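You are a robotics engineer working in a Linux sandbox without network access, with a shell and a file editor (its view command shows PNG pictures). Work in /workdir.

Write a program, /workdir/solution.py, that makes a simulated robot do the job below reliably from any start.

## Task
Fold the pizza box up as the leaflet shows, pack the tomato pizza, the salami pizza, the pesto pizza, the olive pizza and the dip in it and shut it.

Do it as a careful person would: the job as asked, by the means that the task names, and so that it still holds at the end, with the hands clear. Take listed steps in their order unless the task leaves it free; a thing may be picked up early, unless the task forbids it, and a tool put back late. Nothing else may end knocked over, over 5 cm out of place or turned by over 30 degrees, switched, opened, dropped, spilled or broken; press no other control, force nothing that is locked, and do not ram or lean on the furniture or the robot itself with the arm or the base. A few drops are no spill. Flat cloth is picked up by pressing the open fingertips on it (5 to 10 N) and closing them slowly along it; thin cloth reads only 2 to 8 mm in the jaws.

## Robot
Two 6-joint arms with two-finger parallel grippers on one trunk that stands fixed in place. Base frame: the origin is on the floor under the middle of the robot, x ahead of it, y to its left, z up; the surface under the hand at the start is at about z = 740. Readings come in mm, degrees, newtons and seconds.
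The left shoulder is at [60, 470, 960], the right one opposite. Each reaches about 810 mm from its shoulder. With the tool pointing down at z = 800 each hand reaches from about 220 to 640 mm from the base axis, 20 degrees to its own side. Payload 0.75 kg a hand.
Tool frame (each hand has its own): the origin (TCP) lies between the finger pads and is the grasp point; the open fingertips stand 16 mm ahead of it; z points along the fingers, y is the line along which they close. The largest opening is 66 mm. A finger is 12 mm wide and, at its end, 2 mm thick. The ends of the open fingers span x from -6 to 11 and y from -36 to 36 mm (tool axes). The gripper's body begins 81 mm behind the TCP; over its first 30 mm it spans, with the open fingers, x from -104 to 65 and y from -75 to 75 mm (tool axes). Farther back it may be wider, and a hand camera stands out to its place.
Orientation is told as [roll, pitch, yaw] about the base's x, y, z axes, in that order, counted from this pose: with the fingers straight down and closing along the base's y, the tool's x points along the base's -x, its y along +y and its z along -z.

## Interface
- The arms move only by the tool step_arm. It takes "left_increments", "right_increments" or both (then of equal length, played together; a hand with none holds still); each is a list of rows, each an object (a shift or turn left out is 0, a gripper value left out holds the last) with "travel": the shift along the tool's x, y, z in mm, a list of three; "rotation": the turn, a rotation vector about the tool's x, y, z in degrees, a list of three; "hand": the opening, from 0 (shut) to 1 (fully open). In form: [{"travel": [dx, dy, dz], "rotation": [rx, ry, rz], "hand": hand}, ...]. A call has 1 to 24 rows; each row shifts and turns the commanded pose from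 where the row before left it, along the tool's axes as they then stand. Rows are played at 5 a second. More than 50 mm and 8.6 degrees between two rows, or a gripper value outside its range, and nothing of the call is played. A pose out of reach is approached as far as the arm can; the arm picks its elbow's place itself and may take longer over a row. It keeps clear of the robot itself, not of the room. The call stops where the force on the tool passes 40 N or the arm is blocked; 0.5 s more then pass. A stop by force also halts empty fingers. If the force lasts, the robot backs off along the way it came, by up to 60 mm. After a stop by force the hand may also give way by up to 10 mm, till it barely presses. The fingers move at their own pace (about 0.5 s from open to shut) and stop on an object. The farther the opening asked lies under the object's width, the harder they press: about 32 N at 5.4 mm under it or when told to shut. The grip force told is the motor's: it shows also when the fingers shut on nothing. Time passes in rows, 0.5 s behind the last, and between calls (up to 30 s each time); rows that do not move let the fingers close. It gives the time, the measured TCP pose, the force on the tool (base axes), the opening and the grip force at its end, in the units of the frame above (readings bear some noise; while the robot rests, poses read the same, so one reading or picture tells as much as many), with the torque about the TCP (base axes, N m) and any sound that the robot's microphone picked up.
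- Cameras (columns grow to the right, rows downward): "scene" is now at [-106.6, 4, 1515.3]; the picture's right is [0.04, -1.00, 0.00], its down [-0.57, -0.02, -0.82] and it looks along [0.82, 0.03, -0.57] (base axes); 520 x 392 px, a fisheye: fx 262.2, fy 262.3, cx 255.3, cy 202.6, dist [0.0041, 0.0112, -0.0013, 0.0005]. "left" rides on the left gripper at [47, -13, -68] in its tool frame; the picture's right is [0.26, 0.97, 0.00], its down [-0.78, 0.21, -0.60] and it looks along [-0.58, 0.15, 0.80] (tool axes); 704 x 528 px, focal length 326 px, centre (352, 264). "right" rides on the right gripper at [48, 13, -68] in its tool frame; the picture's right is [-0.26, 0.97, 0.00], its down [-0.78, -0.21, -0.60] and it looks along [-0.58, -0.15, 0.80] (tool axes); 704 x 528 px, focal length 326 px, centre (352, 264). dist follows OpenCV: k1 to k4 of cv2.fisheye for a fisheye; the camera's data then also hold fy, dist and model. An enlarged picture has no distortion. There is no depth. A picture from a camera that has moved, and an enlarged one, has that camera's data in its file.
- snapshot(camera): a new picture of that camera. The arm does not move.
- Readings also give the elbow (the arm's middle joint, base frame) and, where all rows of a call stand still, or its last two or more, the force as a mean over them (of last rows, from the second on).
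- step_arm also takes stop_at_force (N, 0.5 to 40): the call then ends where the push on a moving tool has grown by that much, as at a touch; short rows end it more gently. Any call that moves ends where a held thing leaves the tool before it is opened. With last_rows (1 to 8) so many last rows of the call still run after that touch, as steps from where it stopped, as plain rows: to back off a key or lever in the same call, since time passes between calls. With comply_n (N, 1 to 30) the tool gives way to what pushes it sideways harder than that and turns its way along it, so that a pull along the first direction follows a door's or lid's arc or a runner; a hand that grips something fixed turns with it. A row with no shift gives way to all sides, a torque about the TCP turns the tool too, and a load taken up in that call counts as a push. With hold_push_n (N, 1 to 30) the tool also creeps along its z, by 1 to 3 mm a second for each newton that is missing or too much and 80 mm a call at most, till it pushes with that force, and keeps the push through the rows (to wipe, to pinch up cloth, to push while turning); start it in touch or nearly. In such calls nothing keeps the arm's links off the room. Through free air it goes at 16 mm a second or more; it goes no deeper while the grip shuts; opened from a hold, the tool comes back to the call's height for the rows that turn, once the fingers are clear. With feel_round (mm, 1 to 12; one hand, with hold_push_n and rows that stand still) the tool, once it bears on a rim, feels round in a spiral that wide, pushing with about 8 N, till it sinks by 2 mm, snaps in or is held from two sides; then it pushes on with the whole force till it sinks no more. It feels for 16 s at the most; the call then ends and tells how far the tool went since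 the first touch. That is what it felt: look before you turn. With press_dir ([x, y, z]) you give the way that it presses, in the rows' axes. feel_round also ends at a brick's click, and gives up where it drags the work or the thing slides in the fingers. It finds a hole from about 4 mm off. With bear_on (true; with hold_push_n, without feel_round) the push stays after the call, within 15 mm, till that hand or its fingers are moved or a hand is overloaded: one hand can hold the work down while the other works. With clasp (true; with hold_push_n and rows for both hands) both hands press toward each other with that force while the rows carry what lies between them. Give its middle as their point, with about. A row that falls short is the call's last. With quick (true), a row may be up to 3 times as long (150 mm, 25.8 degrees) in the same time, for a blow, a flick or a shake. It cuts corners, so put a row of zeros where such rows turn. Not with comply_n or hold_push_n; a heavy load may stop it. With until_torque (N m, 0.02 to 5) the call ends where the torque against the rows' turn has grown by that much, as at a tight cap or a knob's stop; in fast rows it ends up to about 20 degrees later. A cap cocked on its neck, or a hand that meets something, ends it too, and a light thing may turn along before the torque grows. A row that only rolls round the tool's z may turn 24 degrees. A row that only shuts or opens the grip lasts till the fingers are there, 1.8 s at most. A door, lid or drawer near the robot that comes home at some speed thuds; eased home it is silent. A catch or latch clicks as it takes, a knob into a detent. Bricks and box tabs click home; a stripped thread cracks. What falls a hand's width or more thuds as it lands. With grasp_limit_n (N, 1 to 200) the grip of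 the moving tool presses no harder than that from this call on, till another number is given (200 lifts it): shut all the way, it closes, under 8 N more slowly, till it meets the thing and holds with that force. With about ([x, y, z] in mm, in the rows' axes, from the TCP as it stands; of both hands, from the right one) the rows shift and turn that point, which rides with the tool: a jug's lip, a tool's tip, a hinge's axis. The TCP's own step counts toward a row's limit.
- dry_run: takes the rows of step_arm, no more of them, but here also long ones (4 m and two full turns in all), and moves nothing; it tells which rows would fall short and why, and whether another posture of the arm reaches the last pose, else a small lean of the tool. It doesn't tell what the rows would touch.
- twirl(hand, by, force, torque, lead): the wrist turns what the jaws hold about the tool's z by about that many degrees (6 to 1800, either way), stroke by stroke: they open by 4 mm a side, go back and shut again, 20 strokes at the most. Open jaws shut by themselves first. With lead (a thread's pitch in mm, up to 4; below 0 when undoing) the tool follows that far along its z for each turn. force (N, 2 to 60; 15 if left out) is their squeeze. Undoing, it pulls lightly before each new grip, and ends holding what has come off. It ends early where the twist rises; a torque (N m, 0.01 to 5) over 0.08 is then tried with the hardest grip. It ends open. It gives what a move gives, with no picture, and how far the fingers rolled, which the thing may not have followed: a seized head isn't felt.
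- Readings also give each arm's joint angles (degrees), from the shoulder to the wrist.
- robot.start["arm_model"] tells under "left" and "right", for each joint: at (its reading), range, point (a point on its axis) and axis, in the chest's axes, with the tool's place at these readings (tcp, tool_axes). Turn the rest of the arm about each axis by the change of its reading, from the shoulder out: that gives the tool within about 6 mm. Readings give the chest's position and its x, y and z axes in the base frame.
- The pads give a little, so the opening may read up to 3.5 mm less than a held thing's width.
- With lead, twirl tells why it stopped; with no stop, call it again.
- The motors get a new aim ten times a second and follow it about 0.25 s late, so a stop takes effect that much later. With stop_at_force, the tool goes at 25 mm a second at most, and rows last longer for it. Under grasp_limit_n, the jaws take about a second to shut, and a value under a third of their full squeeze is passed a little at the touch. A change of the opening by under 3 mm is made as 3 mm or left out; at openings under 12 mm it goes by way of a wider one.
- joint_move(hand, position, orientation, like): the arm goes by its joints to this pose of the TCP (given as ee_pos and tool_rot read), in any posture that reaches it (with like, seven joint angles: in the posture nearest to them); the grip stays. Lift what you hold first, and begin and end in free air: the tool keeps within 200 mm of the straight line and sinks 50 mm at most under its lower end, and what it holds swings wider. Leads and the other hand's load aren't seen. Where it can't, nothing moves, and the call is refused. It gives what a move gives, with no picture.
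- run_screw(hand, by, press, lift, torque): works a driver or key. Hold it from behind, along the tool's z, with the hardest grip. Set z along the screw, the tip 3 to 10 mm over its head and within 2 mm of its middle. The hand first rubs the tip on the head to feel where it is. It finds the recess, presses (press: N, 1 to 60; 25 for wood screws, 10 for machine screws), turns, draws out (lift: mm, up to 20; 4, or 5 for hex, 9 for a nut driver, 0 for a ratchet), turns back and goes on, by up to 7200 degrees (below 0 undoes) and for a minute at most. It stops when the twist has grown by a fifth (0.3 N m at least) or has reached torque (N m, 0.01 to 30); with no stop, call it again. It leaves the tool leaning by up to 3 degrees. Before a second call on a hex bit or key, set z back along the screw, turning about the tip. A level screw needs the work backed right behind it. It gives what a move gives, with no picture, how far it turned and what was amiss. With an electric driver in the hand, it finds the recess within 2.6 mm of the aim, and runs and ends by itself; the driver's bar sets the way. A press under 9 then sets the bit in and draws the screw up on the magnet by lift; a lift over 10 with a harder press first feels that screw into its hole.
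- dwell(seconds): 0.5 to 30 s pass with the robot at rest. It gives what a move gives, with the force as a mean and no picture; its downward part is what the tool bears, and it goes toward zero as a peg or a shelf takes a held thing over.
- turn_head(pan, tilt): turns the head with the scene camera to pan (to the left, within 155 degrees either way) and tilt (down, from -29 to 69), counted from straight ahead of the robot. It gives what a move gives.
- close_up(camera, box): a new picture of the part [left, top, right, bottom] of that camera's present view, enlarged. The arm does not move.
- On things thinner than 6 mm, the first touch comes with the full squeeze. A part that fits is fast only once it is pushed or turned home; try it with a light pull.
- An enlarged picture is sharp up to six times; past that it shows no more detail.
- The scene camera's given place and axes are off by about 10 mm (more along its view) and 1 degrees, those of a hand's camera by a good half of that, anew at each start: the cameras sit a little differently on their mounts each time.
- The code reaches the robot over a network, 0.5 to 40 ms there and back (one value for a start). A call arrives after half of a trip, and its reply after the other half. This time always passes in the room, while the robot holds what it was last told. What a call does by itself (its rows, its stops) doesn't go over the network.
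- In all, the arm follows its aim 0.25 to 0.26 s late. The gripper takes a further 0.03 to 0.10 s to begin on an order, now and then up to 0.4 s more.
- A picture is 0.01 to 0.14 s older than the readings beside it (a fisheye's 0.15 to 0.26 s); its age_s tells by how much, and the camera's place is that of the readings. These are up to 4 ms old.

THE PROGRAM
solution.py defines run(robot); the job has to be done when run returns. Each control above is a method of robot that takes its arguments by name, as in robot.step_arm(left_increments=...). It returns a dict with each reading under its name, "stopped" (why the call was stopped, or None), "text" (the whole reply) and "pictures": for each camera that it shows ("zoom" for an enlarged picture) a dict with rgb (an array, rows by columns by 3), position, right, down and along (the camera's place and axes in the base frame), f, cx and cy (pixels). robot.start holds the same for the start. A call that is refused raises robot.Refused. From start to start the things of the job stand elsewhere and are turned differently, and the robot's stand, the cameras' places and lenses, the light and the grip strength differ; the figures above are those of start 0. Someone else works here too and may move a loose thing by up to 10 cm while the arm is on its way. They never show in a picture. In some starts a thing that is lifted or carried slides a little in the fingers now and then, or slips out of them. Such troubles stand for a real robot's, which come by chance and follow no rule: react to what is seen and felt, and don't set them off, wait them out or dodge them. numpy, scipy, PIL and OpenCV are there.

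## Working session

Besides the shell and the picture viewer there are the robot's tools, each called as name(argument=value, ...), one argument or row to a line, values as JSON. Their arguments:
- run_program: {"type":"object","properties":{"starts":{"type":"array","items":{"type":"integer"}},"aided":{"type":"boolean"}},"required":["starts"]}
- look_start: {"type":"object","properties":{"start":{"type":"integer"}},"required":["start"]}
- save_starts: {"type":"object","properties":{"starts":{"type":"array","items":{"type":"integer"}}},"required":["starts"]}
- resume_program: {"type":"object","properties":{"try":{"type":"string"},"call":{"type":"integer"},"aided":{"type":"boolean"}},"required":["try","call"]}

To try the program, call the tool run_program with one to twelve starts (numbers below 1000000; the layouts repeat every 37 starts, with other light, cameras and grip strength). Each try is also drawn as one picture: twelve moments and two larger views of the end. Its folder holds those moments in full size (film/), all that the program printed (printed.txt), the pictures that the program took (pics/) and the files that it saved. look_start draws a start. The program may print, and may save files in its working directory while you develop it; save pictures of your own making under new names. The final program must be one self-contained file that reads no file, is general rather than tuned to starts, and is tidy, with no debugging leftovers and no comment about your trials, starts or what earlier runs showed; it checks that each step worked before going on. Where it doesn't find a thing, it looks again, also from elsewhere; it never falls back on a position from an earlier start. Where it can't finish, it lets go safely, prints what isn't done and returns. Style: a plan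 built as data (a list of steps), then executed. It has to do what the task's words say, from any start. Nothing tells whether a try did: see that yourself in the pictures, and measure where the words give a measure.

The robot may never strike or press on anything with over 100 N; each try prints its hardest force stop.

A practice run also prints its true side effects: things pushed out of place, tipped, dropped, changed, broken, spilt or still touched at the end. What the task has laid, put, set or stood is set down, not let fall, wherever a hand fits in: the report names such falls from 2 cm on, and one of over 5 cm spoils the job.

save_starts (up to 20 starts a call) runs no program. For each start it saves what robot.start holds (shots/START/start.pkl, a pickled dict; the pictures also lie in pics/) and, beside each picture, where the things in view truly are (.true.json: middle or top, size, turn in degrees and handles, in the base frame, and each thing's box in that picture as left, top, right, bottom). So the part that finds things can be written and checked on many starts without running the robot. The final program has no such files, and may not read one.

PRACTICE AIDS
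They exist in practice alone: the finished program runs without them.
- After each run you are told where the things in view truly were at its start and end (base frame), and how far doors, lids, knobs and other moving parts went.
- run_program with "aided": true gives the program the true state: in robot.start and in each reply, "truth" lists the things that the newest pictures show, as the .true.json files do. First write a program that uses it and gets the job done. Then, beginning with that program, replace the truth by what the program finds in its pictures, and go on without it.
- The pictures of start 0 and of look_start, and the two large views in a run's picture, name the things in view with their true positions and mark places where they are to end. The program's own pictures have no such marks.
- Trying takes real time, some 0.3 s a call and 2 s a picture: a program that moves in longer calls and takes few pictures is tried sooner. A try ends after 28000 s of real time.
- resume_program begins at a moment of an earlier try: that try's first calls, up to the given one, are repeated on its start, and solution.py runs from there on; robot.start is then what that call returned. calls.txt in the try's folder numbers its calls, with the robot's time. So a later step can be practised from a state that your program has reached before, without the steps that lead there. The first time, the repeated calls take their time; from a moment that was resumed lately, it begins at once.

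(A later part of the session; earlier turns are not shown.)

run_program(
  starts=[0,1,4,7,9,12,14,18],
  aided=true,
)

```text
start 0: the program ran to its end; ended at 14 s after 18 calls; force stops 0; side effects: none; picture: runs/091_start0/film.png
truly, at the start (base frame, mm): pizza box middle [361.0, -110.0, 741.0], turned -4.0 degrees; tomato pizza middle [613.0, 162.0, 759.0], turned -91.0 degrees; pizza box inside top [361.0, -108.0, 743.0], turned -4.0 degrees; salami pizza middle [606.0, 64.0, 759.0], turned -96.0 degrees; pesto pizza middle [599.0, -34.0, 759.0], turned -92.0 degrees; olive pizza middle [592.0, -131.0, 759.0], turned -97.0 degrees; dip middle [586.0, -222.0, 763.0], turned -94.0 degrees; pizza box lid middle [378.0, 118.0, 741.0], turned to 0.0 degrees (shut 90.0, open 0.0); pizza box left lid wing middle [277.0, 129.0, 741.0], turned to 0.0 degrees (shut 90.0, open 0.0); pizza box front wall middle [352.0, -226.0, 741.0], turned to -0.0 degrees (shut 90.0, open 0.0); pizza box left side middle [250.0, -101.0, 741.0], turned to 0.0 degrees (shut 90.0, open 0.0); pizza box back wall middle [370.0, 7.0, 741.0], turned to -0.0 degrees (shut 90.0, open 0.0); pizza box left front ear middle [241.0, -218.0, 741.0], turned to -0.0 degrees (shut 90.0, open 0.0); pizza box wall top middle [350.0, -254.0, 741.0], turned to -0.0 degrees (shut 90.0, open 0.0); pizza box left back ear middle [259.0, 15.0, 741.0], turned to 0.0 degrees (shut 90.0, open 0.0); pizza box lid flap middle [387.0, 225.0, 741.0], turned to 0.0 degrees (shut 90.0, open 0.0)
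truly, at the end (base frame, mm): pizza box middle [361.0, -110.0, 741.0], turned -4.0 degrees; tomato pizza middle [613.0, 162.0, 759.0], turned -91.0 degrees; pizza box inside top [361.0, -108.0, 743.0], turned -4.0 degrees; salami pizza middle [606.0, 64.0, 759.0], turned -96.0 degrees; pesto pizza middle [599.0, -34.0, 759.0], turned -92.0 degrees; olive pizza middle [592.0, -131.0, 759.0], turned -97.0 degrees; dip middle [586.0, -222.0, 763.0], turned -94.0 degrees; battery barrel middle [348.0, -447.0, 783.0], turned -90.0 degrees; slim battery middle [348.0, -499.0, 769.0], turned 180.0 degrees; cell holder middle [348.0, -487.0, 753.0], turned -90.0 degrees; slim battery middle [348.0, -539.0, 769.0], turned 180.0 degrees; pizza box inner wall middle [348.0, -282.0, 741.0], turned to 0.0 degrees (shut 90.0, open 0.0); microphone handle middle [468.0, -457.0, 792.0], turned -90.0 degrees; pizza box wall top middle [350.0, -254.0, 741.0], turned to -0.0 degrees (shut 90.0, open 0.0); pizza box left front ear middle [241.0, -218.0, 741.0], turned to -0.0 degrees (shut 90.0, open 0.0); pizza box front wall middle [352.0, -226.0, 741.0], turned to -0.0 degrees (shut 90.0, open 0.0)
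truly, parts that move: pizza box lid turns from 90 (shut) to 0 (open) degrees: 0 at the start, 0 to 0 on the way, 0 at the end; pizza box left lid wing turns from 90 (shut) to 0 (open) degrees: 0 at the start, 0 to 0 on the way, 0 at the end; pizza box front wall turns from 90 (shut) to 0 (open) degrees: -0 at the start, -0 to -0 on the way, -0 at the end; pizza box left side turns from 90 (shut) to 0 (open) degrees: 0 at the start, 0 to 0 on the way, 0 at the end; pizza box back wall turns from 90 (shut) to 0 (open) degrees: -0 at the start, -0 to -0 on the way, -0 at the end; pizza box left front ear turns from 90 (shut) to 0 (open) degrees: -0 at the start, -0 to -0 on the way, -0 at the end; pizza box wall top turns from 90 (shut) to 0 (open) degrees: -0 at the start, -0 to -0 on the way, -0 at the end; pizza box left back ear turns from 90 (shut) to 0 (open) degrees: 0 at the start, 0 to 0 on the way, 0 at the end
find the blank and learn the robot's errors: data
calls 18 first not done: find the blank and learn the robot's errors

start 1: the program ran to its end; ended at 15 s after 18 calls; force stops 0; side effects: none; picture: runs/091_start1/film.png
truly, at the start (base frame, mm): pizza box middle [339.0, -141.0, 741.0], turned 2.0 degrees; tomato pizza middle [591.0, 44.0, 759.0], turned -86.0 degrees; pizza box inside top [339.0, -139.0, 743.0], turned 2.0 degrees; salami pizza middle [594.0, -53.0, 759.0], turned -91.0 degrees; pesto pizza middle [596.0, -151.0, 759.0], turned -87.0 degrees; olive pizza middle [599.0, -249.0, 759.0], turned -92.0 degrees; dip middle [601.0, -340.0, 763.0], turned -89.0 degrees; microphone handle middle [468.0, -557.0, 792.0], turned -90.0 degrees; pizza box lid middle [331.0, 87.0, 741.0], turned to 0.0 degrees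 (shut 90.0, open 0.0); pizza box back wall middle [335.0, -24.0, 741.0], turned to -0.0 degrees (shut 90.0, open 0.0); pizza box right lid wing middle [433.0, 94.0, 741.0], turned to 0.0 degrees (shut 90.0, open 0.0); battery barrel middle [348.0, -547.0, 783.0], turned -90.0 degrees; pizza box right back ear middle [446.0, -21.0, 741.0], turned to 0.0 degrees (shut 90.0, open 0.0); pizza box inner wall middle [345.0, -314.0, 741.0], turned to 0.0 degrees (shut 90.0, open 0.0); pizza box right front ear middle [454.0, -255.0, 741.0], turned to -0.0 degrees (shut 90.0, open 0.0); pizza box left lid wing middle [230.0, 87.0, 741.0], turned to 0.0 degrees (shut 90.0, open 0.0)
truly, at the end (base frame, mm): pizza box middle [339.0, -141.0, 741.0], turned 2.0 degrees; tomato pizza middle [591.0, 44.0, 759.0], turned -86.0 degrees; pizza box inside top [339.0, -139.0, 743.0], turned 2.0 degrees; salami pizza middle [594.0, -53.0, 759.0], turned -91.0 degrees; pesto pizza middle [596.0, -151.0, 759.0], turned -87.0 degrees; olive pizza middle [599.0, -249.0, 759.0], turned -92.0 degrees; dip middle [601.0, -340.0, 763.0], turned -89.0 degrees; battery barrel middle [348.0, -547.0, 783.0], turned -90.0 degrees; pizza box inner wall middle [345.0, -314.0, 741.0], turned to 0.0 degrees (shut 90.0, open 0.0); pizza box left front ear middle [231.0, -262.0, 741.0], turned to -0.0 degrees (shut 90.0, open 0.0); pizza box wall top middle [344.0, -286.0, 741.0], turned to -0.0 degrees (shut 90.0, open 0.0); pizza box front wall middle [343.0, -258.0, 741.0], turned to -0.0 degrees (shut 90.0, open 0.0); slim battery middle [348.0, -599.0, 769.0], turned 180.0 degrees; cell holder middle [348.0, -587.0, 753.0], turned -90.0 degrees; microphone handle middle [468.0, -557.0, 792.0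], turned -90.0 degrees; pizza box lid flap middle [328.0, 194.0, 741.0], turned to 0.0 degrees (shut 90.0, open 0.0)
truly, parts that move: pizza box lid turns from 90 (shut) to 0 (open) degrees: 0 at the start, 0 to 0 on the way, 0 at the end; pizza box back wall turns from 90 (shut) to 0 (open) degrees: -0 at the start, -0 to -0 on the way, -0 at the end; pizza box right lid wing turns from 90 (shut) to 0 (open) degrees: 0 at the start, 0 to 0 on the way, 0 at the end; pizza box right back ear turns from 90 (shut) to 0 (open) degrees: 0 at the start, 0 to 0 on the way, 0 at the end; pizza box inner wall turns from 90 (shut) to 0 (open) degrees: 0 at the start, 0 to 0 on the way, 0 at the end; pizza box right front ear turns from 90 (shut) to 0 (open) degrees: -0 at the start, -0 to -0 on the way, -0 at the end; pizza box left lid wing turns from 90 (shut) to 0 (open) degrees: 0 at the start, 0 to 0 on the way, 0 at the end; pizza box wall top turns from 90 (shut) to 0 (open) degrees: -0 at the start, -0 to -0 on the way, -0 at the end
find the blank and learn the robot's errors: data
calls 18 first not done: find the blank and learn the robot's errors

start 4: the program ran to its end; ended at 14 s after 18 calls; force stops 0; side effects: none; picture: runs/091_start4/film.png
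truly, at the start (base frame, mm): pizza box middle [317.0, -108.0, 741.0], turned 17.0 degrees; tomato pizza middle [533.0, 209.0, 759.0], turned -88.0 degrees; pizza box inside top [316.0, -107.0, 743.0], turned 17.0 degrees; salami pizza middle [530.0, 111.0, 759.0], turned -93.0 degrees; pesto pizza middle [528.0, 13.0, 759.0], turned -89.0 degrees; olive pizza middle [526.0, -85.0, 759.0], turned -94.0 degrees; dip middle [524.0, -176.0, 763.0], turned -91.0 degrees; pizza box wall top middle [359.0, -247.0, 741.0], turned to -0.0 degrees (shut 90.0, open 0.0); pizza box inner wall middle [367.0, -274.0, 741.0], turned to 0.0 degrees (shut 90.0, open 0.0); pizza box front wall middle [351.0, -220.0, 741.0], turned to -0.0 degrees (shut 90.0, open 0.0); pizza box right front ear middle [458.0, -188.0, 741.0], turned to -0.0 degrees (shut 90.0, open 0.0); pizza box right lid wing middle [347.0, 143.0, 741.0], turned to 0.0 degrees (shut 90.0, open 0.0); pizza box left front ear middle [244.0, -253.0, 741.0], turned to -0.0 degrees (shut 90.0, open 0.0); pizza box right side middle [424.0, -76.0, 741.0], turned to 0.0 degrees (shut 90.0, open 0.0); pizza box lid middle [250.0, 110.0, 741.0], turned to 0.0 degrees (shut 90.0, open 0.0); pizza box lid flap middle [219.0, 213.0, 741.0], turned to 0.0 degrees (shut 90.0, open 0.0)
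truly, at the end (base frame, mm): pizza box middle [317.0, -108.0, 741.0], turned 17.0 degrees; tomato pizza middle [533.0, 209.0, 759.0], turned -88.0 degrees; pizza box inside top [316.0, -107.0, 743.0], turned 17.0 degrees; salami pizza middle [530.0, 111.0, 759.0], turned -93.0 degrees; pesto pizza middle [528.0, 13.0, 759.0], turned -89.0 degrees; olive pizza middle [526.0, -85.0, 759.0], turned -94.0 degrees; dip middle [524.0, -176.0, 763.0], turned -91.0 degrees; battery barrel middle [298.0, -497.0, 783.0], turned -90.0 degrees; slim battery middle [298.0, -549.0, 769.0], turned -180.0 degrees; microphone handle middle [418.0, -507.0, 792.0], turned -90.0 degrees; cell holder middle [298.0, -537.0, 753.0], turned -90.0 degrees; pizza box left front ear middle [244.0, -253.0, 741.0], turned to -0.0 degrees (shut 90.0, open 0.0); pizza box inner wall middle [367.0, -274.0, 741.0], turned to 0.0 degrees (shut 90.0, open 0.0); slim battery middle [298.0, -589.0, 769.0], turned -180.0 degrees; pizza box wall top middle [359.0, -247.0, 741.0], turned to -0.0 degrees (shut 90.0, open 0.0); pizza box lid flap middle [219.0, 213.0, 741.0], turned to 0.0 degrees (shut 90.0, open 0.0)
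truly, parts that move: pizza box wall top turns from 90 (shut) to 0 (open) degrees: -0 at the start, -0 to -0 on the way, -0 at the end; pizza box inner wall turns from 90 (shut) to 0 (open) degrees: 0 at the start, 0 to 0 on the way, 0 at the end; pizza box front wall turns from 90 (shut) to 0 (open) degrees: -0 at the start, -0 to -0 on the way, -0 at the end; pizza box right front ear turns from 90 (shut) to 0 (open) degrees: -0 at the start, -0 to -0 on the way, -0 at the end; pizza box right lid wing turns from 90 (shut) to 0 (open) degrees: 0 at the start, 0 to 0 on the way, 0 at the end; pizza box left front ear turns from 90 (shut) to 0 (open) degrees: -0 at the start, -0 to -0 on the way, -0 at the end; pizza box right side turns from 90 (shut) to 0 (open) degrees: 0 at the start, 0 to 0 on the way, 0 at the end; pizza box lid turns from 90 (shut) to 0 (open) degrees: 0 at the start, 0 to 0 on the way, 0 at the end
find the blank and learn the robot's errors: data
calls 18 first not done: find the blank and learn the robot's errors

start 7: the program ran to its end; ended at 14 s after 18 calls; force stops 0; side effects: none; picture: runs/091_start7/film.png
truly, at the start (base frame, mm): pizza box middle [297.0, -101.0, 741.0], turned 14.0 degrees; tomato pizza middle [524.0, 266.0, 759.0], turned -84.0 degrees; pizza box inside top [296.0, -100.0, 743.0], turned 14.0 degrees; salami pizza middle [530.0, 168.0, 759.0], turned -89.0 degrees; pesto pizza middle [535.0, 70.0, 759.0], turned -85.0 degrees; olive pizza middle [540.0, -27.0, 759.0], turned -90.0 degrees; dip middle [544.0, -118.0, 763.0], turned -87.0 degrees; pizza box right side middle [405.0, -74.0, 741.0], turned to 0.0 degrees (shut 90.0, open 0.0); pizza box right front ear middle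 [433.0, -188.0, 741.0], turned to -0.0 degrees (shut 90.0, open 0.0); pizza box right lid wing middle [339.0, 148.0, 741.0], turned to 0.0 degrees (shut 90.0, open 0.0); pizza box front wall middle [325.0, -215.0, 741.0], turned to -0.0 degrees (shut 90.0, open 0.0); pizza box wall top middle [332.0, -242.0, 741.0], turned to -0.0 degrees (shut 90.0, open 0.0); pizza box inner wall middle [339.0, -269.0, 741.0], turned to 0.0 degrees (shut 90.0, open 0.0); pizza box lid flap middle [215.0, 224.0, 741.0], turned to 0.0 degrees (shut 90.0, open 0.0); pizza box lid middle [241.0, 120.0, 741.0], turned to 0.0 degrees (shut 90.0, open 0.0); pizza box right back ear middle [376.0, 39.0, 741.0], turned to 0.0 degrees (shut 90.0, open 0.0)
truly, at the end (base frame, mm): pizza box middle [297.0, -101.0, 741.0], turned 14.0 degrees; tomato pizza middle [524.0, 266.0, 759.0], turned -84.0 degrees; pizza box inside top [296.0, -100.0, 743.0], turned 14.0 degrees; salami pizza middle [530.0, 168.0, 759.0], turned -89.0 degrees; pesto pizza middle [535.0, 70.0, 759.0], turned -85.0 degrees; olive pizza middle [540.0, -27.0, 759.0], turned -90.0 degrees; dip middle [544.0, -118.0, 763.0], turned -87.0 degrees; battery barrel middle [298.0, -447.0, 783.0], turned -90.0 degrees; slim battery middle [298.0, -499.0, 769.0], turned -180.0 degrees; cell holder middle [298.0, -487.0, 753.0], turned -90.0 degrees; microphone handle middle [418.0, -457.0, 792.0], turned -90.0 degrees; slim battery middle [298.0, -539.0, 769.0], turned -180.0 degrees; pizza box inner wall middle [339.0, -269.0, 741.0], turned to 0.0 degrees (shut 90.0, open 0.0); pizza box left front ear middle [217.0, -242.0, 741.0], turned to -0.0 degrees (shut 90.0, open 0.0); pizza box wall top middle [332.0, -242.0, 741.0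], turned to -0.0 degrees (shut 90.0, open 0.0); pizza box lid flap middle [215.0, 224.0, 741.0], turned to 0.0 degrees (shut 90.0, open 0.0)
truly, parts that move: pizza box right side turns from 90 (shut) to 0 (open) degrees: 0 at the start, 0 to 0 on the way, 0 at the end; pizza box right front ear turns from 90 (shut) to 0 (open) degrees: -0 at the start, -0 to -0 on the way, -0 at the end; pizza box right lid wing turns from 90 (shut) to 0 (open) degrees: 0 at the start, 0 to 0 on the way, 0 at the end; pizza box front wall turns from 90 (shut) to 0 (open) degrees: -0 at the start, -0 to -0 on the way, -0 at the end; pizza box wall top turns from 90 (shut) to 0 (open) degrees: -0 at the start, -0 to -0 on the way, -0 at the end; pizza box inner wall turns from 90 (shut) to 0 (open) degrees: 0 at the start, 0 to 0 on the way, 0 at the end; pizza box lid flap turns from 90 (shut) to 0 (open) degrees: 0 at the start, 0 to 0 on the way, 0 at the end; pizza box lid turns from 90 (shut) to 0 (open) degrees: 0 at the start, 0 to 0 on the way, 0 at the end
find the blank and learn the robot's errors: data
calls 18 first not done: find the blank and learn the robot's errors

start 9: the program ran to its end; ended at 15 s after 18 calls; force stops 0; side effects: none; picture: runs/091_start9/film.png
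truly, at the start (base frame, mm): pizza box middle [320.0, -123.0, 741.0], turned 12.0 degrees; tomato pizza middle [567.0, 25.0, 759.0], turned -87.0 degrees; pizza box inside top [320.0, -121.0, 743.0], turned 12.0 degrees; salami pizza middle [567.0, -73.0, 759.0], turned -92.0 degrees; pesto pizza middle [568.0, -171.0, 759.0], turned -88.0 degrees; olive pizza middle [568.0, -269.0, 759.0], turned -93.0 degrees; dip middle [569.0, -360.0, 763.0], turned -90.0 degrees; pizza box right back ear middle [404.0, 15.0, 741.0], turned to 0.0 degrees (shut 90.0, open 0.0); pizza box back wall middle [295.0, -9.0, 741.0], turned to -0.0 degrees (shut 90.0, open 0.0); pizza box right lid wing middle [370.0, 125.0, 741.0], turned to 0.0 degrees (shut 90.0, open 0.0); pizza box lid middle [271.0, 100.0, 741.0], turned to -0.0 degrees (shut 90.0, open 0.0); pizza box inner wall middle [357.0, -292.0, 741.0], turned to -0.0 degrees (shut 90.0, open 0.0); pizza box right side middle [429.0, -99.0, 741.0], turned to 0.0 degrees (shut 90.0, open 0.0); pizza box wall top middle [351.0, -265.0, 741.0], turned to -0.0 degrees (shut 90.0, open 0.0); pizza box front wall middle [345.0, -237.0, 741.0], turned to -0.0 degrees (shut 90.0, open 0.0); pizza box left front ear middle [236.0, -261.0, 741.0], turned to -0.0 degrees (shut 90.0, open 0.0)
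truly, at the end (base frame, mm): pizza box middle [320.0, -123.0, 741.0], turned 12.0 degrees; tomato pizza middle [567.0, 25.0, 759.0], turned -87.0 degrees; pizza box inside top [320.0, -121.0, 743.0], turned 12.0 degrees; salami pizza middle [567.0, -73.0, 759.0], turned -92.0 degrees; pesto pizza middle [568.0, -171.0, 759.0], turned -88.0 degrees; olive pizza middle [568.0, -269.0, 759.0], turned -93.0 degrees; dip middle [569.0, -360.0, 763.0], turned -90.0 degrees; pizza box left front ear middle [236.0, -261.0, 741.0], turned to -0.0 degrees (shut 90.0, open 0.0); pizza box inner wall middle [357.0, -292.0, 741.0], turned to -0.0 degrees (shut 90.0, open 0.0); pizza box wall top middle [351.0, -265.0, 741.0], turned to -0.0 degrees (shut 90.0, open 0.0); battery barrel middle [348.0, -597.0, 783.0], turned -90.0 degrees; pizza box front wall middle [345.0, -237.0, 741.0], turned to -0.0 degrees (shut 90.0, open 0.0); pizza box lid flap middle [248.0, 205.0, 741.0], turned to 0.0 degrees (shut 90.0, open 0.0); slim battery middle [348.0, -649.0, 769.0], turned -180.0 degrees; cell holder middle [348.0, -637.0, 753.0], turned -90.0 degrees; pizza box left side middle [211.0, -147.0, 741.0], turned to 0.0 degrees (shut 90.0, open 0.0)
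truly, parts that move: pizza box right back ear turns from 90 (shut) to 0 (open) degrees: 0 at the start, 0 to 0 on the way, 0 at the end; pizza box back wall turns from 90 (shut) to 0 (open) degrees: -0 at the start, -0 to -0 on the way, -0 at the end; pizza box right lid wing turns from 90 (shut) to 0 (open) degrees: 0 at the start, 0 to 0 on the way, 0 at the end; pizza box lid turns from 90 (shut) to 0 (open) degrees: -0 at the start, -0 to -0 on the way, -0 at the end; pizza box inner wall turns from 90 (shut) to 0 (open) degrees: -0 at the start, -0 to -0 on the way, -0 at the end; pizza box right side turns from 90 (shut) to 0 (open) degrees: 0 at the start, 0 to 0 on the way, 0 at the end; pizza box wall top turns from 90 (shut) to 0 (open) degrees: -0 at the start, -0 to -0 on the way, -0 at the end; pizza box front wall turns from 90 (shut) to 0 (open) degrees: -0 at the start, -0 to -0 on the way, -0 at the end
find the blank and learn the robot's errors: data
calls 18 first not done: find the blank and learn the robot's errors

start 12: the program ran to its end; ended at 14 s after 18 calls; force stops 0; side effects: none; picture: runs/091_start12/film.png
truly, at the start (base frame, mm): pizza box middle [314.0, -48.0, 741.0], turned 16.0 degrees; tomato pizza middle [555.0, -228.0, 759.0], turned 88.0 degrees; pizza box inside top [314.0, -47.0, 743.0], turned 16.0 degrees; salami pizza middle [563.0, -131.0, 759.0], turned 83.0 degrees; pesto pizza middle [571.0, -33.0, 759.0], turned 87.0 degrees; olive pizza middle [579.0, 65.0, 759.0], turned 82.0 degrees; dip middle [586.0, 155.0, 763.0], turned 85.0 degrees; pizza box right back ear middle [390.0, 94.0, 741.0], turned to 0.0 degrees (shut 90.0, open 0.0); microphone handle middle [418.0,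 -407.0, 792.0], turned -90.0 degrees; pizza box back wall middle [283.0, 64.0, 741.0], turned to -0.0 degrees (shut 90.0, open 0.0); pizza box inner wall middle [361.0, -215.0, 741.0], turned to 0.0 degrees (shut 90.0, open 0.0); pizza box wall top middle [353.0, -188.0, 741.0], turned to -0.0 degrees (shut 90.0, open 0.0); pizza box right lid wing middle [350.0, 202.0, 741.0], turned to 0.0 degrees (shut 90.0, open 0.0); pizza box lid middle [253.0, 171.0, 741.0], turned to 0.0 degrees (shut 90.0, open 0.0); pizza box front wall middle [346.0, -161.0, 741.0], turned to -0.0 degrees (shut 90.0, open 0.0); battery barrel middle [298.0, -397.0, 783.0], turned -90.0 degrees
truly, at the end (base frame, mm): pizza box middle [314.0, -48.0, 741.0], turned 16.0 degrees; tomato pizza middle [555.0, -228.0, 759.0], turned 88.0 degrees; pizza box inside top [314.0, -47.0, 743.0], turned 16.0 degrees; salami pizza middle [563.0, -131.0, 759.0], turned 83.0 degrees; pesto pizza middle [571.0, -33.0, 759.0], turned 87.0 degrees; olive pizza middle [579.0, 65.0, 759.0], turned 82.0 degrees; dip middle [586.0, 155.0, 763.0], turned 85.0 degrees; battery barrel middle [298.0, -397.0, 783.0], turned -90.0 degrees; slim battery middle [298.0, -449.0, 769.0], turned -180.0 degrees; slim battery middle [298.0, -489.0, 769.0], turned -180.0 degrees; cell holder middle [298.0, -437.0, 753.0], turned -90.0 degrees; microphone handle middle [418.0, -407.0, 792.0], turned -90.0 degrees; pizza box lid flap middle [224.0, 274.0, 741.0], turned to 0.0 degrees (shut 90.0, open 0.0); six-sided ring middle [448.0, -492.0, 744.0], turned -90.0 degrees; pizza box left front ear middle [238.0, -192.0, 741.0], turned to -0.0 degrees (shut 90.0, open 0.0); pizza box inner wall middle [361.0, -215.0, 741.0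], turned to 0.0 degrees (shut 90.0, open 0.0)
truly, parts that move: pizza box right back ear turns from 90 (shut) to 0 (open) degrees: 0 at the start, 0 to 0 on the way, 0 at the end; pizza box back wall turns from 90 (shut) to 0 (open) degrees: -0 at the start, -0 to -0 on the way, -0 at the end; pizza box inner wall turns from 90 (shut) to 0 (open) degrees: 0 at the start, 0 to 0 on the way, 0 at the end; pizza box wall top turns from 90 (shut) to 0 (open) degrees: -0 at the start, -0 to -0 on the way, -0 at the end; pizza box right lid wing turns from 90 (shut) to 0 (open) degrees: 0 at the start, 0 to 0 on the way, 0 at the end; pizza box lid turns from 90 (shut) to 0 (open) degrees: 0 at the start, 0 to 0 on the way, 0 at the end; pizza box front wall turns from 90 (shut) to 0 (open) degrees: -0 at the start, -0 to -0 on the way, -0 at the end; pizza box lid flap turns from 90 (shut) to 0 (open) degrees: 0 at the start, 0 to 0 on the way, 0 at the end
find the blank and learn the robot's errors: data
calls 18 first not done: find the blank and learn the robot's errors

start 14: the program ran to its end; ended at 14 s after 18 calls; force stops 0; side effects: none; picture: runs/091_start14/film.png
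truly, at the start (base frame, mm): pizza box middle [337.0, 64.0, 741.0], turned 6.0 degrees; tomato pizza middle [620.0, 228.0, 759.0], turned -91.0 degrees; pizza box inside top [337.0, 66.0, 743.0], turned 6.0 degrees; salami pizza middle [614.0, 131.0, 759.0], turned -96.0 degrees; pesto pizza middle [607.0, 33.0, 759.0], turned -92.0 degrees; olive pizza middle [601.0, -65.0, 759.0], turned -97.0 degrees; dip middle [595.0, -156.0, 763.0], turned -94.0 degrees; microphone capsule middle [348.0, -772.0, 763.0], turned -180.0 degrees; microphone dock middle [428.0, -657.0, 755.0], turned -90.0 degrees; capsule holder middle [348.0, -772.0, 748.0], turned -90.0 degrees; slim battery middle [348.0, -539.0, 769.0], turned -180.0 degrees; slim battery middle [348.0, -499.0, 769.0], turned -180.0 degrees; channel ring middle [498.0, -772.0, 744.0], turned -180.0 degrees; pizza box back wall middle [324.0, 180.0, 741.0], turned to -0.0 degrees (shut 90.0, open 0.0); pizza box right back ear middle [435.0, 192.0, 741.0], turned to 0.0 degrees (shut 90.0, open 0.0); cell holder middle [348.0, -487.0, 753.0], turned -90.0 degrees
truly, at the end (base frame, mm): pizza box middle [337.0, 64.0, 741.0], turned 6.0 degrees; tomato pizza middle [620.0, 228.0, 759.0], turned -91.0 degrees; pizza box inside top [337.0, 66.0, 743.0], turned 6.0 degrees; salami pizza middle [614.0, 131.0, 759.0], turned -96.0 degrees; pesto pizza middle [607.0, 33.0, 759.0], turned -92.0 degrees; olive pizza middle [601.0, -65.0, 759.0], turned -97.0 degrees; dip middle [595.0, -156.0, 763.0], turned -94.0 degrees; battery barrel middle [348.0, -447.0, 783.0], turned -90.0 degrees; pizza box lid flap middle [299.0, 397.0, 741.0], turned to -0.0 degrees (shut 90.0, open 0.0); slim battery middle [348.0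, -499.0, 769.0], turned -180.0 degrees; cell holder middle [348.0, -487.0, 753.0], turned -90.0 degrees; pizza box lid middle [311.0, 291.0, 741.0], turned to -0.0 degrees (shut 90.0, open 0.0); pizza box left lid wing middle [210.0, 283.0, 741.0], turned to 0.0 degrees (shut 90.0, open 0.0); slim battery middle [348.0, -539.0, 769.0], turned -180.0 degrees; microphone handle middle [468.0, -457.0, 792.0], turned -90.0 degrees; pizza box right lid wing middle [412.0, 306.0, 741.0], turned to 0.0 degrees (shut 90.0, open 0.0)
truly, parts that move: pizza box back wall turns from 90 (shut) to 0 (open) degrees: -0 at the start, -0 to -0 on the way, -0 at the end; pizza box right back ear turns from 90 (shut) to 0 (open) degrees: 0 at the start, 0 to 0 on the way, 0 at the end; pizza box lid flap turns from 90 (shut) to 0 (open) degrees: -0 at the start, -0 to -0 on the way, -0 at the end; pizza box lid turns from 90 (shut) to 0 (open) degrees: -0 at the start, -0 to -0 on the way, -0 at the end; pizza box left lid wing turns from 90 (shut) to 0 (open) degrees: 0 at the start, 0 to 0 on the way, 0 at the end; pizza box right lid wing turns from 90 (shut) to 0 (open) degrees: 0 at the start, 0 to 0 on the way, 0 at the end
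find the blank and learn the robot's errors: data
calls 18 first not done: find the blank and learn the robot's errors

start 18: the program ran to its end; ended at 13 s after 18 calls; force stops 0; side effects: none; picture: runs/091_start18/film.png
truly, at the start (base frame, mm): pizza box middle [325.0, -169.0, 741.0], turned 18.0 degrees; tomato pizza middle [518.0, 46.0, 759.0], turned -83.0 degrees; pizza box inside top [324.0, -167.0, 743.0], turned 18.0 degrees; salami pizza middle [525.0, -52.0, 759.0], turned -88.0 degrees; pesto pizza middle [532.0, -150.0, 759.0], turned -84.0 degrees; olive pizza middle [539.0, -247.0, 759.0], turned -89.0 degrees; dip middle [546.0, -338.0, 763.0], turned -86.0 degrees; pizza box inner wall middle [379.0, -334.0, 741.0], turned to 0.0 degrees (shut 90.0, open 0.0); pizza box wall top middle [370.0, -307.0, 741.0], turned to -0.0 degrees (shut 90.0, open 0.0); pizza box front wall middle [361.0, -280.0, 741.0], turned to -0.0 degrees (shut 90.0, open 0.0); pizza box left front ear middle [255.0, -315.0, 741.0], turned to -0.0 degrees (shut 90.0, open 0.0); pizza box right front ear middle [467.0, -246.0, 741.0], turned to -0.0 degrees (shut 90.0, open 0.0); battery barrel middle [298.0, -547.0, 783.0], turned -90.0 degrees; microphone handle middle [418.0, -557.0, 792.0], turned -90.0 degrees; pizza box left side middle [219.0, -204.0, 741.0], turned to 0.0 degrees (shut 90.0, open 0.0); pizza box right side middle [431.0, -134.0, 741.0], turned to 0.0 degrees (shut 90.0, open 0.0)
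truly, at the end (base frame, mm): pizza box middle [325.0, -169.0, 741.0], turned 18.0 degrees; tomato pizza middle [518.0, 46.0, 759.0], turned -83.0 degrees; pizza box inside top [324.0, -167.0, 743.0], turned 18.0 degrees; salami pizza middle [525.0, -52.0, 759.0], turned -88.0 degrees; pesto pizza middle [532.0, -150.0, 759.0], turned -84.0 degrees; olive pizza middle [539.0, -247.0, 759.0], turned -89.0 degrees; dip middle [546.0, -338.0, 763.0], turned -86.0 degrees; battery barrel middle [298.0, -547.0, 783.0], turned -90.0 degrees; pizza box left front ear middle [255.0, -315.0, 741.0], turned to -0.0 degrees (shut 90.0, open 0.0); pizza box inner wall middle [379.0, -334.0, 741.0], turned to 0.0 degrees (shut 90.0, open 0.0); pizza box wall top middle [370.0, -307.0, 741.0], turned to -0.0 degrees (shut 90.0, open 0.0); pizza box front wall middle [361.0, -280.0, 741.0], turned to -0.0 degrees (shut 90.0, open 0.0); microphone handle middle [418.0, -557.0, 792.0], turned -90.0 degrees; slim battery middle [298.0, -599.0, 769.0], turned -180.0 degrees; cell holder middle [298.0, -587.0, 753.0], turned -90.0 degrees; pizza box left side middle [219.0, -204.0, 741.0], turned to 0.0 degrees (shut 90.0, open 0.0)
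truly, parts that move: pizza box inner wall turns from 90 (shut) to 0 (open) degrees: 0 at the start, 0 to 0 on the way, 0 at the end; pizza box wall top turns from 90 (shut) to 0 (open) degrees: -0 at the start, -0 to -0 on the way, -0 at the end; pizza box front wall turns from 90 (shut) to 0 (open) degrees: -0 at the start, -0 to -0 on the way, -0 at the end; pizza box left front ear turns from 90 (shut) to 0 (open) degrees: -0 at the start, -0 to -0 on the way, -0 at the end; pizza box right front ear turns from 90 (shut) to 0 (open) degrees: -0 at the start, -0 to -0 on the way, -0 at the end; pizza box left side turns from 90 (shut) to 0 (open) degrees: 0 at the start, 0 to 0 on the way, 0 at the end; pizza box right side turns from 90 (shut) to 0 (open) degrees: 0 at the start, 0 to 0 on the way, 0 at the end
find the blank and learn the robot's errors: data
calls 18 first not done: find the blank and learn the robot's errors
```

```bash
cd /workdir && wc -l src/* && cat src/a_geometry.py src/b_servo.py
```

```text
  206 src/a_geometry.py
  189 src/b_servo.py
  312 src/c_vision.py
  317 src/d_cell.py
  486 src/e_folding.py
  115 src/f_lid.py
   87 src/z_plan.py
 1712 total
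"""Folds a pizza box as its leaflet shows, packs four pizzas and a dip in it and shuts it.

Lengths are in mm, angles in degrees and forces in N. Poses are 4 x 4 matrices in the base frame.
The box frame has its origin on the table under the middle of the box's floor; v runs from the
front wall to the lid, u across (away from the robot), z up.
"""
from collections import namedtuple
from functools import partial
from itertools import product

import cv2
import numpy as np
from scipy.optimize import least_squares
from scipy.spatial.transform import Rotation

inv = np.linalg.inv
norm = np.linalg.norm
TABLE = 740.0
EX, EY, EZ = np.eye(3)
ZERO = np.zeros(3)


# ---------------------------------------------------------------------------- geometry

def sind(a):
    return np.sin(np.radians(a))


def cosd(a):
    return np.cos(np.radians(a))


def atand(y, x):
    return np.degrees(np.arctan2(y, x))


def unit(v):
    return np.asarray(v, float) / max(norm(v), 1e-9)


def ray(a):
    return np.array([cosd(a), sind(a)])


def span(a, b, step):
    """Values from a to b, both included, less than step apart."""
    return np.linspace(a, b, int(abs(b - a) / step) + 2)


def rx(a):
    c, s = cosd(a), sind(a)
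    return np.array([[1, 0, 0], [0, c, -s], [0, s, c]])


def ry(a):
    c, s = cosd(a), sind(a)
    return np.array([[c, 0, s], [0, 1, 0], [-s, 0, c]])


def rz(a):
    c, s = cosd(a), sind(a)
    return np.array([[c, -s, 0], [s, c, 0], [0, 0, 1]])


def rotation(vector):
    return cv2.Rodrigues(np.radians(np.asarray(vector, float)))[0]


def rotation_vector(R):
    return Rotation.from_matrix(R).as_rotvec(degrees=True)


def pose(R, p):
    T = np.eye(4)
    T[:3, :3], T[:3, 3] = R, p
    return T


def shift(*p):
    return pose(np.eye(3), p)


def up(T, dz):
    return shift(0, 0, dz) @ T


def back(T, d):
    """The tool drawn back along its own axis."""
    return T @ shift(0, 0, -d)


def twist(x):
    return pose(rotation(x[:3]), x[3:6])


def twist_of(T):
    return np.append(np.degrees(cv2.Rodrigues(T[:3, :3])[0]), T[:3, 3])


def about(point, axis, angle):
    R = rotation(unit(axis) * angle)
    return pose(R, point - R @ np.asarray(point, float))


def on_table(x, y, yaw):
    return pose(rz(yaw), [x, y, TABLE])


def yaw_of(T):
    return atand(T[1, 0], T[0, 0])


def apply(T, points):
    return np.asarray(points, float) @ T[:3, :3].T + T[:3, 3]


def axes(z, y):
    """The rotation with this z axis whose y axis is nearest to y."""
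    x = unit(np.cross(y, z))
    return np.column_stack([x, np.cross(unit(z), x), unit(z)])


def between(A, B, t):
    return pose(A[:3, :3] @ rotation(t * rotation_vector(A[:3, :3].T @ B[:3, :3])), A[:3, 3] + t * (B[:3, 3] - A[:3, 3]))


def steps_between(A, B, mm, degrees):
    return int(max(norm(B[:3, 3] - A[:3, 3]) / mm, norm(rotation_vector(A[:3, :3].T @ B[:3, :3])) / degrees)) + 1


# ---------------------------------------------------------------------------- the arms

SIDE = {'left': -1, 'right': 1}
OTHER = {'left': 'right', 'right': 'left'}
DOWN = np.diag([-1.0, 1.0, -1.0])
TIP = np.array([2.5, 0.0, 16.5])
LIMITS = np.array([[-175, 175], [-104, 70], [2, 178], [-175, 175], [-105, 126], [-175, 175]])


class Trouble(Exception):
    """Something did not go as planned; the step is taken up again from what the cameras then show."""


def tool_at(R, point, tip=TIP):
    """The tool pose with these axes that has the tool point `tip` at `point`."""
    return pose(R, point - R @ np.asarray(tip, float))


def leaning(hand, lean, yaw=0):
    """The axes of a tool that points down, turned by `yaw`, and then leans toward its own arm's side."""
    return rx(lean * SIDE[hand]) @ rz(yaw) @ DOWN


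def low_tip(R, y=0.0):
    """The corner of a fingertip that touches a level surface first."""
    return TIP + [5 * np.clip(-8 * R[2, 0], -1, 1), y, 0]


def shoulder(hand):
    return np.array([60.0, -470.0 * SIDE[hand], 960.0])


def chain(hand, q):
    """The tool's pose, and a point on and the direction of each joint's axis."""
    s, root = SIDE[hand], shoulder(hand)
    A = rz(s * q[0])
    B = A @ ry(q[1])
    C = B @ ry(q[2])
    D = C @ rz(s * q[3])
    E = D @ ry(q[4])
    F = E @ rz(s * q[5])
    elbow = root + B @ [60, 0, 300]
    wrist = elbow + 300 * C[:, 2]
    return (pose(F, wrist + 200 * F[:, 2]), np.array([root, root, elbow, wrist, wrist, wrist]),
            np.array([s * EZ, A[:, 1], A[:, 1], s * C[:, 2], D[:, 1], s * E[:, 2]]))


def forward(hand, q):
    return chain(hand, q)[0]


def inverse(hand, T, near=None):
    """The joint angles for a tool pose, with the wrist bent the usual way or as in `near`; None if out of reach."""
    s, upper = SIDE[hand], np.hypot(60, 300)
    w = T[:3, 3] - 200 * T[:3, 2] - shoulder(hand)
    c = (w @ w - upper ** 2 - 300 ** 2) / (600 * upper)
    if abs(c) > 1:
        return None
    bend, crank, heading = np.degrees(np.arccos(c)), atand(60, 300), atand(w[1], w[0])
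    lift = atand(np.hypot(w[0], w[1]), w[2]) - atand(300 * sind(bend), upper + 300 * c)
    M = (rz(heading) @ ry(lift + bend)).T @ T[:3, :3]
    options = [np.array([s * heading, lift - crank, bend + crank, s * atand(g * M[1, 2], g * M[0, 2]),
                         g * np.degrees(np.arccos(np.clip(M[2, 2], -1, 1))), s * atand(g * M[2, 1], -g * M[2, 0])])
               for g in (1, -1)]
    return options[0] if near is None else min(options, key=lambda q: abs(q - near).sum())


def margin(hand, poses):
    """How many degrees the arm keeps from its limits and its singular postures along these poses."""
    qs = [inverse(hand, T) for T in poses]
    if any(q is None for q in qs):
        return -99.0
    qs = np.array(qs)
    if len(qs) > 1 and abs(np.diff(qs, axis=0)).max() > 90:
        return -50.0
    return min((qs - LIMITS[:, 0]).min(), (LIMITS[:, 1] - qs).min(), qs[:, 2].min() - 25, qs[:, 4].min() - 8)
from a_geometry import *


# ---------------------------------------------------------------------------- driving soft joints

OPEN = 66.0
STIFFNESS = np.array([2.9, 3.4, 6.7, 1.1, 2.4, 1.0])  # N m per degree
# Degrees that each joint sags: per N m of the upper arm, the forearm, the hand's length and its width, and always.
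SAG = np.array([[0, 0, 0, 0, 0], [0.336, 0.223, 0.253, -0.033, 0.1], [0, 0.076, -0.05, 0.02, 0.14],
                [0, 0, 0.45, -0.02, -0.03], [0, 0, 0.3, -0.03, 0], [0, 0, 0, -0.13, 0.03]])
# Degrees that friction holds each joint back: always, and per N m of load.
FRICTION = np.array([[0.11, 0], [0.4, 0.107], [0.37, 0], [0.12, 0], [0.21, 0], [0.12, 0]])

# One fifth of a second of motion: where the tool shall be, the opening, and the force it shall exert. None keeps the last.
Row = namedtuple('Row', 'pose width push', defaults=(None, None))


def sag_and_friction(hand, q):
    T, points, spins = chain(hand, q)
    levers = np.array([points[2] - points[1], points[3] - points[2], 100 * T[:3, 2], 100 * T[:3, 0]])
    torques = spins @ np.cross(levers, [0, 0, -0.0098]).T
    torques[2:, 0] = torques[3:, 1] = 0
    return (SAG[:, :4] * torques).sum(1) + SAG[:, 4], FRICTION[:, 0] + FRICTION[:, 1] * abs(torques @ [1.9, 1.3, 1, -0.15])


class Arm:
    """One arm: how its readings map to the room, and what it has been told."""

    def __init__(self, hand, reply):
        self.hand, self.offsets, self.base, self.mount = hand, np.zeros(6), np.eye(4), None
        self.read(reply)
        self.restart(self.reading, known=False)

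    def read(self, reply):
        R = Rotation.from_euler('xyz', reply[self.hand + '_tool_rot'], degrees=True).as_matrix() @ DOWN
        self.reading = pose(R, reply[self.hand + '_ee_pos'])
        angles = np.delete(reply[self.hand + '_joint angles'], 2)
        exact = inverse(self.hand, self.reading, angles)
        self.q = exact if exact is not None and abs(exact - angles).max() < 3 else angles
        self.width, self.squeeze = reply[self.hand + '_width'], reply[self.hand + '_grasp_force']
        self.force = np.array(reply[self.hand + '_force'])

    def restart(self, command, known):
        """Take the arm to have this command; after a stop it is known only roughly."""
        self.command, self.known, self.aimed, self.goal = command, known, self.q.copy(), self.tool()
        self.sense, self.lead, self.push = np.zeros(6), np.zeros(6), ZERO

    def tool(self):
        """Where the tool truly is."""
        return self.base @ forward(self.hand, self.q + self.offsets)

    def error(self):
        return apply(self.tool(), TIP) - apply(self.goal, TIP)

    def joints(self, T):
        q = inverse(self.hand, inv(self.base) @ T, self.aimed + self.offsets)
        if q is None:
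            raise Trouble(f'out of the {self.hand} hand\'s reach')
        return q - self.offsets

    def as_read(self, T):
        """What the readings tell when the tool is truly at T."""
        q = inverse(self.hand, inv(self.base) @ T)
        return T if q is None else forward(self.hand, q - self.offsets)

    def aim(self, T, push):
        """The command that brings the tool to T against sag and friction and makes it push."""
        q = self.joints(T)
        if push is not None:
            self.push = np.array(push, float)
        _, points, spins = chain(self.hand, q)
        lead = np.cross(spins, apply(T, TIP) - points) @ self.push / 1000 / STIFFNESS
        # Friction keeps its last sense in free air. Under a firm push it fades as soon as a joint stands.
        if norm(self.push) > 9:
            self.sense = 0.85 * np.clip((q - self.aimed) / 0.1, -1, 1)
        else:
            self.sense = np.clip(self.sense + (q - self.aimed + 0.3 * (lead - self.lead)) / 0.04, -1, 1)
        self.aimed, self.lead, self.goal = q, lead, T
        sag, friction = sag_and_friction(self.hand, q)
        return forward(self.hand, q + lead + self.sense * friction - sag)


def line(start, poses, width=None, push=ZERO, mm=25, degrees=7):
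    """Rows that lead straight from pose to pose."""
    rows = []
    for T in poses:
        n = steps_between(start, T, mm, degrees)
        rows += [Row(between(start, T, (i + 1) / n), width, push) for i in range(n)]
        start = T
    return rows


class Body:
    """The robot's controls, with both arms kept track of."""

    def __init__(self, robot):
        self.robot, self.clicks = robot, 0
        self.arms = {hand: Arm(hand, robot.start) for hand in SIDE}

    def call(self, name, **arguments):
        try:
            reply = getattr(self.robot, name)(**arguments)
        except self.robot.Refused as refusal:
            raise Trouble(f'{name} was refused: {refusal}') from None
        if 'left_ee_pos' in reply:
            for arm in self.arms.values():
                arm.read(reply)
        self.clicks += sum(text.count('click') for text in reply['text'].split('\n') if text.startswith('heard'))
        return reply

    def wait(self, seconds):
        self.call('dwell', seconds=seconds)

    def increments(self, paths):
        """The paths as step_arm takes them, and for each of its rows the path's row that it serves."""
        rows, serves = {hand: [] for hand in paths}, []
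        for i in range(max(map(len, paths.values()))):
            moves, n = {}, 1
            for hand, path in paths.items():
                arm, row = self.arms[hand], path[min(i, len(path) - 1)]
                before, pushed = arm.command, norm(arm.push)
                if i < len(path):
                    arm.command = arm.aim(row.pose, row.push)
                moves[hand] = before, arm.command, row.width
                n = max(n, steps_between(before, arm.command, 48, 8.4), int(np.ceil((norm(arm.push) - pushed) / 4.1)))
            for hand, (A, B, width) in moves.items():
                for k in range(n):
                    step = inv(between(A, B, k / n)) @ between(A, B, (k + 1) / n)
                    grip = {} if width is None else {'hand': float(np.clip(width / OPEN, 0, 1))}
                    rows[hand].append({'travel': step[:3, 3].tolist(), 'rotation': rotation_vector(step[:3, :3]).tolist(), **grip})
            serves += [i] * n
        return rows, serves

    def play(self, paths, squeeze=None, carrying=False):
        """Plays rows for one hand or both. Card that slips from the jaws ends nothing, unless it was being carried."""
        for hand, path in paths.items():
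            for row in path:
                self.arms[hand].joints(row.pose)
        rows, serves = self.increments(paths)
        size = -(-len(serves) // -(-len(serves) // 24))
        limit = {} if squeeze is None else {'grasp_limit_n': squeeze}
        for i in range(0, len(serves), size):
            reply = self.call('step_arm', **{hand + '_increments': part[i:i + size] for hand, part in rows.items()}, **limit)
            why = reply['stopped'] or ' '.join(text for text in reply['text'].split('\n') if 'out of reach' in text)
            if why:
                pressing = {hand: [Row(arm.goal, None, arm.push)] for hand, arm in self.arms.items() if arm.push.any()}
                self.lose_track(SIDE if reply['stopped'] else paths)
                if carrying or 'held thing' not in why:
                    raise Trouble(why)
                done = serves[min(i + int(why.split()[3]), len(serves)) - 1]
                return self.play({**pressing, **{hand: path[min(done, len(path) - 1):] for hand, path in paths.items()}}, squeeze)

    def lose_track(self, hands):
        """After a stop both arms are held up where they are, and press no more."""
        for hand in hands:
            arm = self.arms[hand]
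            arm.restart(forward(hand, arm.q - sag_and_friction(hand, arm.q)[0]), known=False)

    def regain_track(self, hand):
        """A joint move to where the arm is makes its command known again. It must be in free air."""
        arm = self.arms[hand]
        T = arm.reading
        angles = Rotation.from_matrix(T[:3, :3] @ DOWN).as_euler('xyz', degrees=True)
        self.call('joint_move', hand=hand, position=T[:3, 3].tolist(), orientation=angles.tolist(), like=np.insert(arm.q, 2, 0).tolist())
        arm.restart(T, known=True)

    def move(self, hand, poses, width=None, within=None, mm=25, **options):
        """Through free air, straight from pose to pose; with `within`, till the fingertips are that near to the last."""
        self.play({hand: line(self.arms[hand].goal, poses, width, mm=mm)}, **options)
        if within:
            self.settle(hand, within, **options)

    def move_both(self, poses, width=None):
        """Both hands in step, each through its poses."""
        paths = {hand: [] for hand in poses}
        for stage in zip(*poses.values()):
            starts = [paths[hand][-1].pose if paths[hand] else self.arms[hand].goal for hand in poses]
            n = max(steps_between(A, B, 25, 7) for A, B in zip(starts, stage))
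            for hand, A, B in zip(poses, starts, stage):
                paths[hand] += [Row(between(A, B, (i + 1) / n), width, ZERO) for i in range(n)]
        self.play(paths)

    def settle(self, hand, within, **options):
        """Nudges the joints that are off and lets the others rest."""
        arm = self.arms[hand]
        for _ in range(3):
            if norm(arm.error()) > within:
                arm.sense = np.clip((arm.aimed - arm.q) / 0.25, -1, 1)
                self.play({hand: [Row(arm.goal)]}, **options)
```

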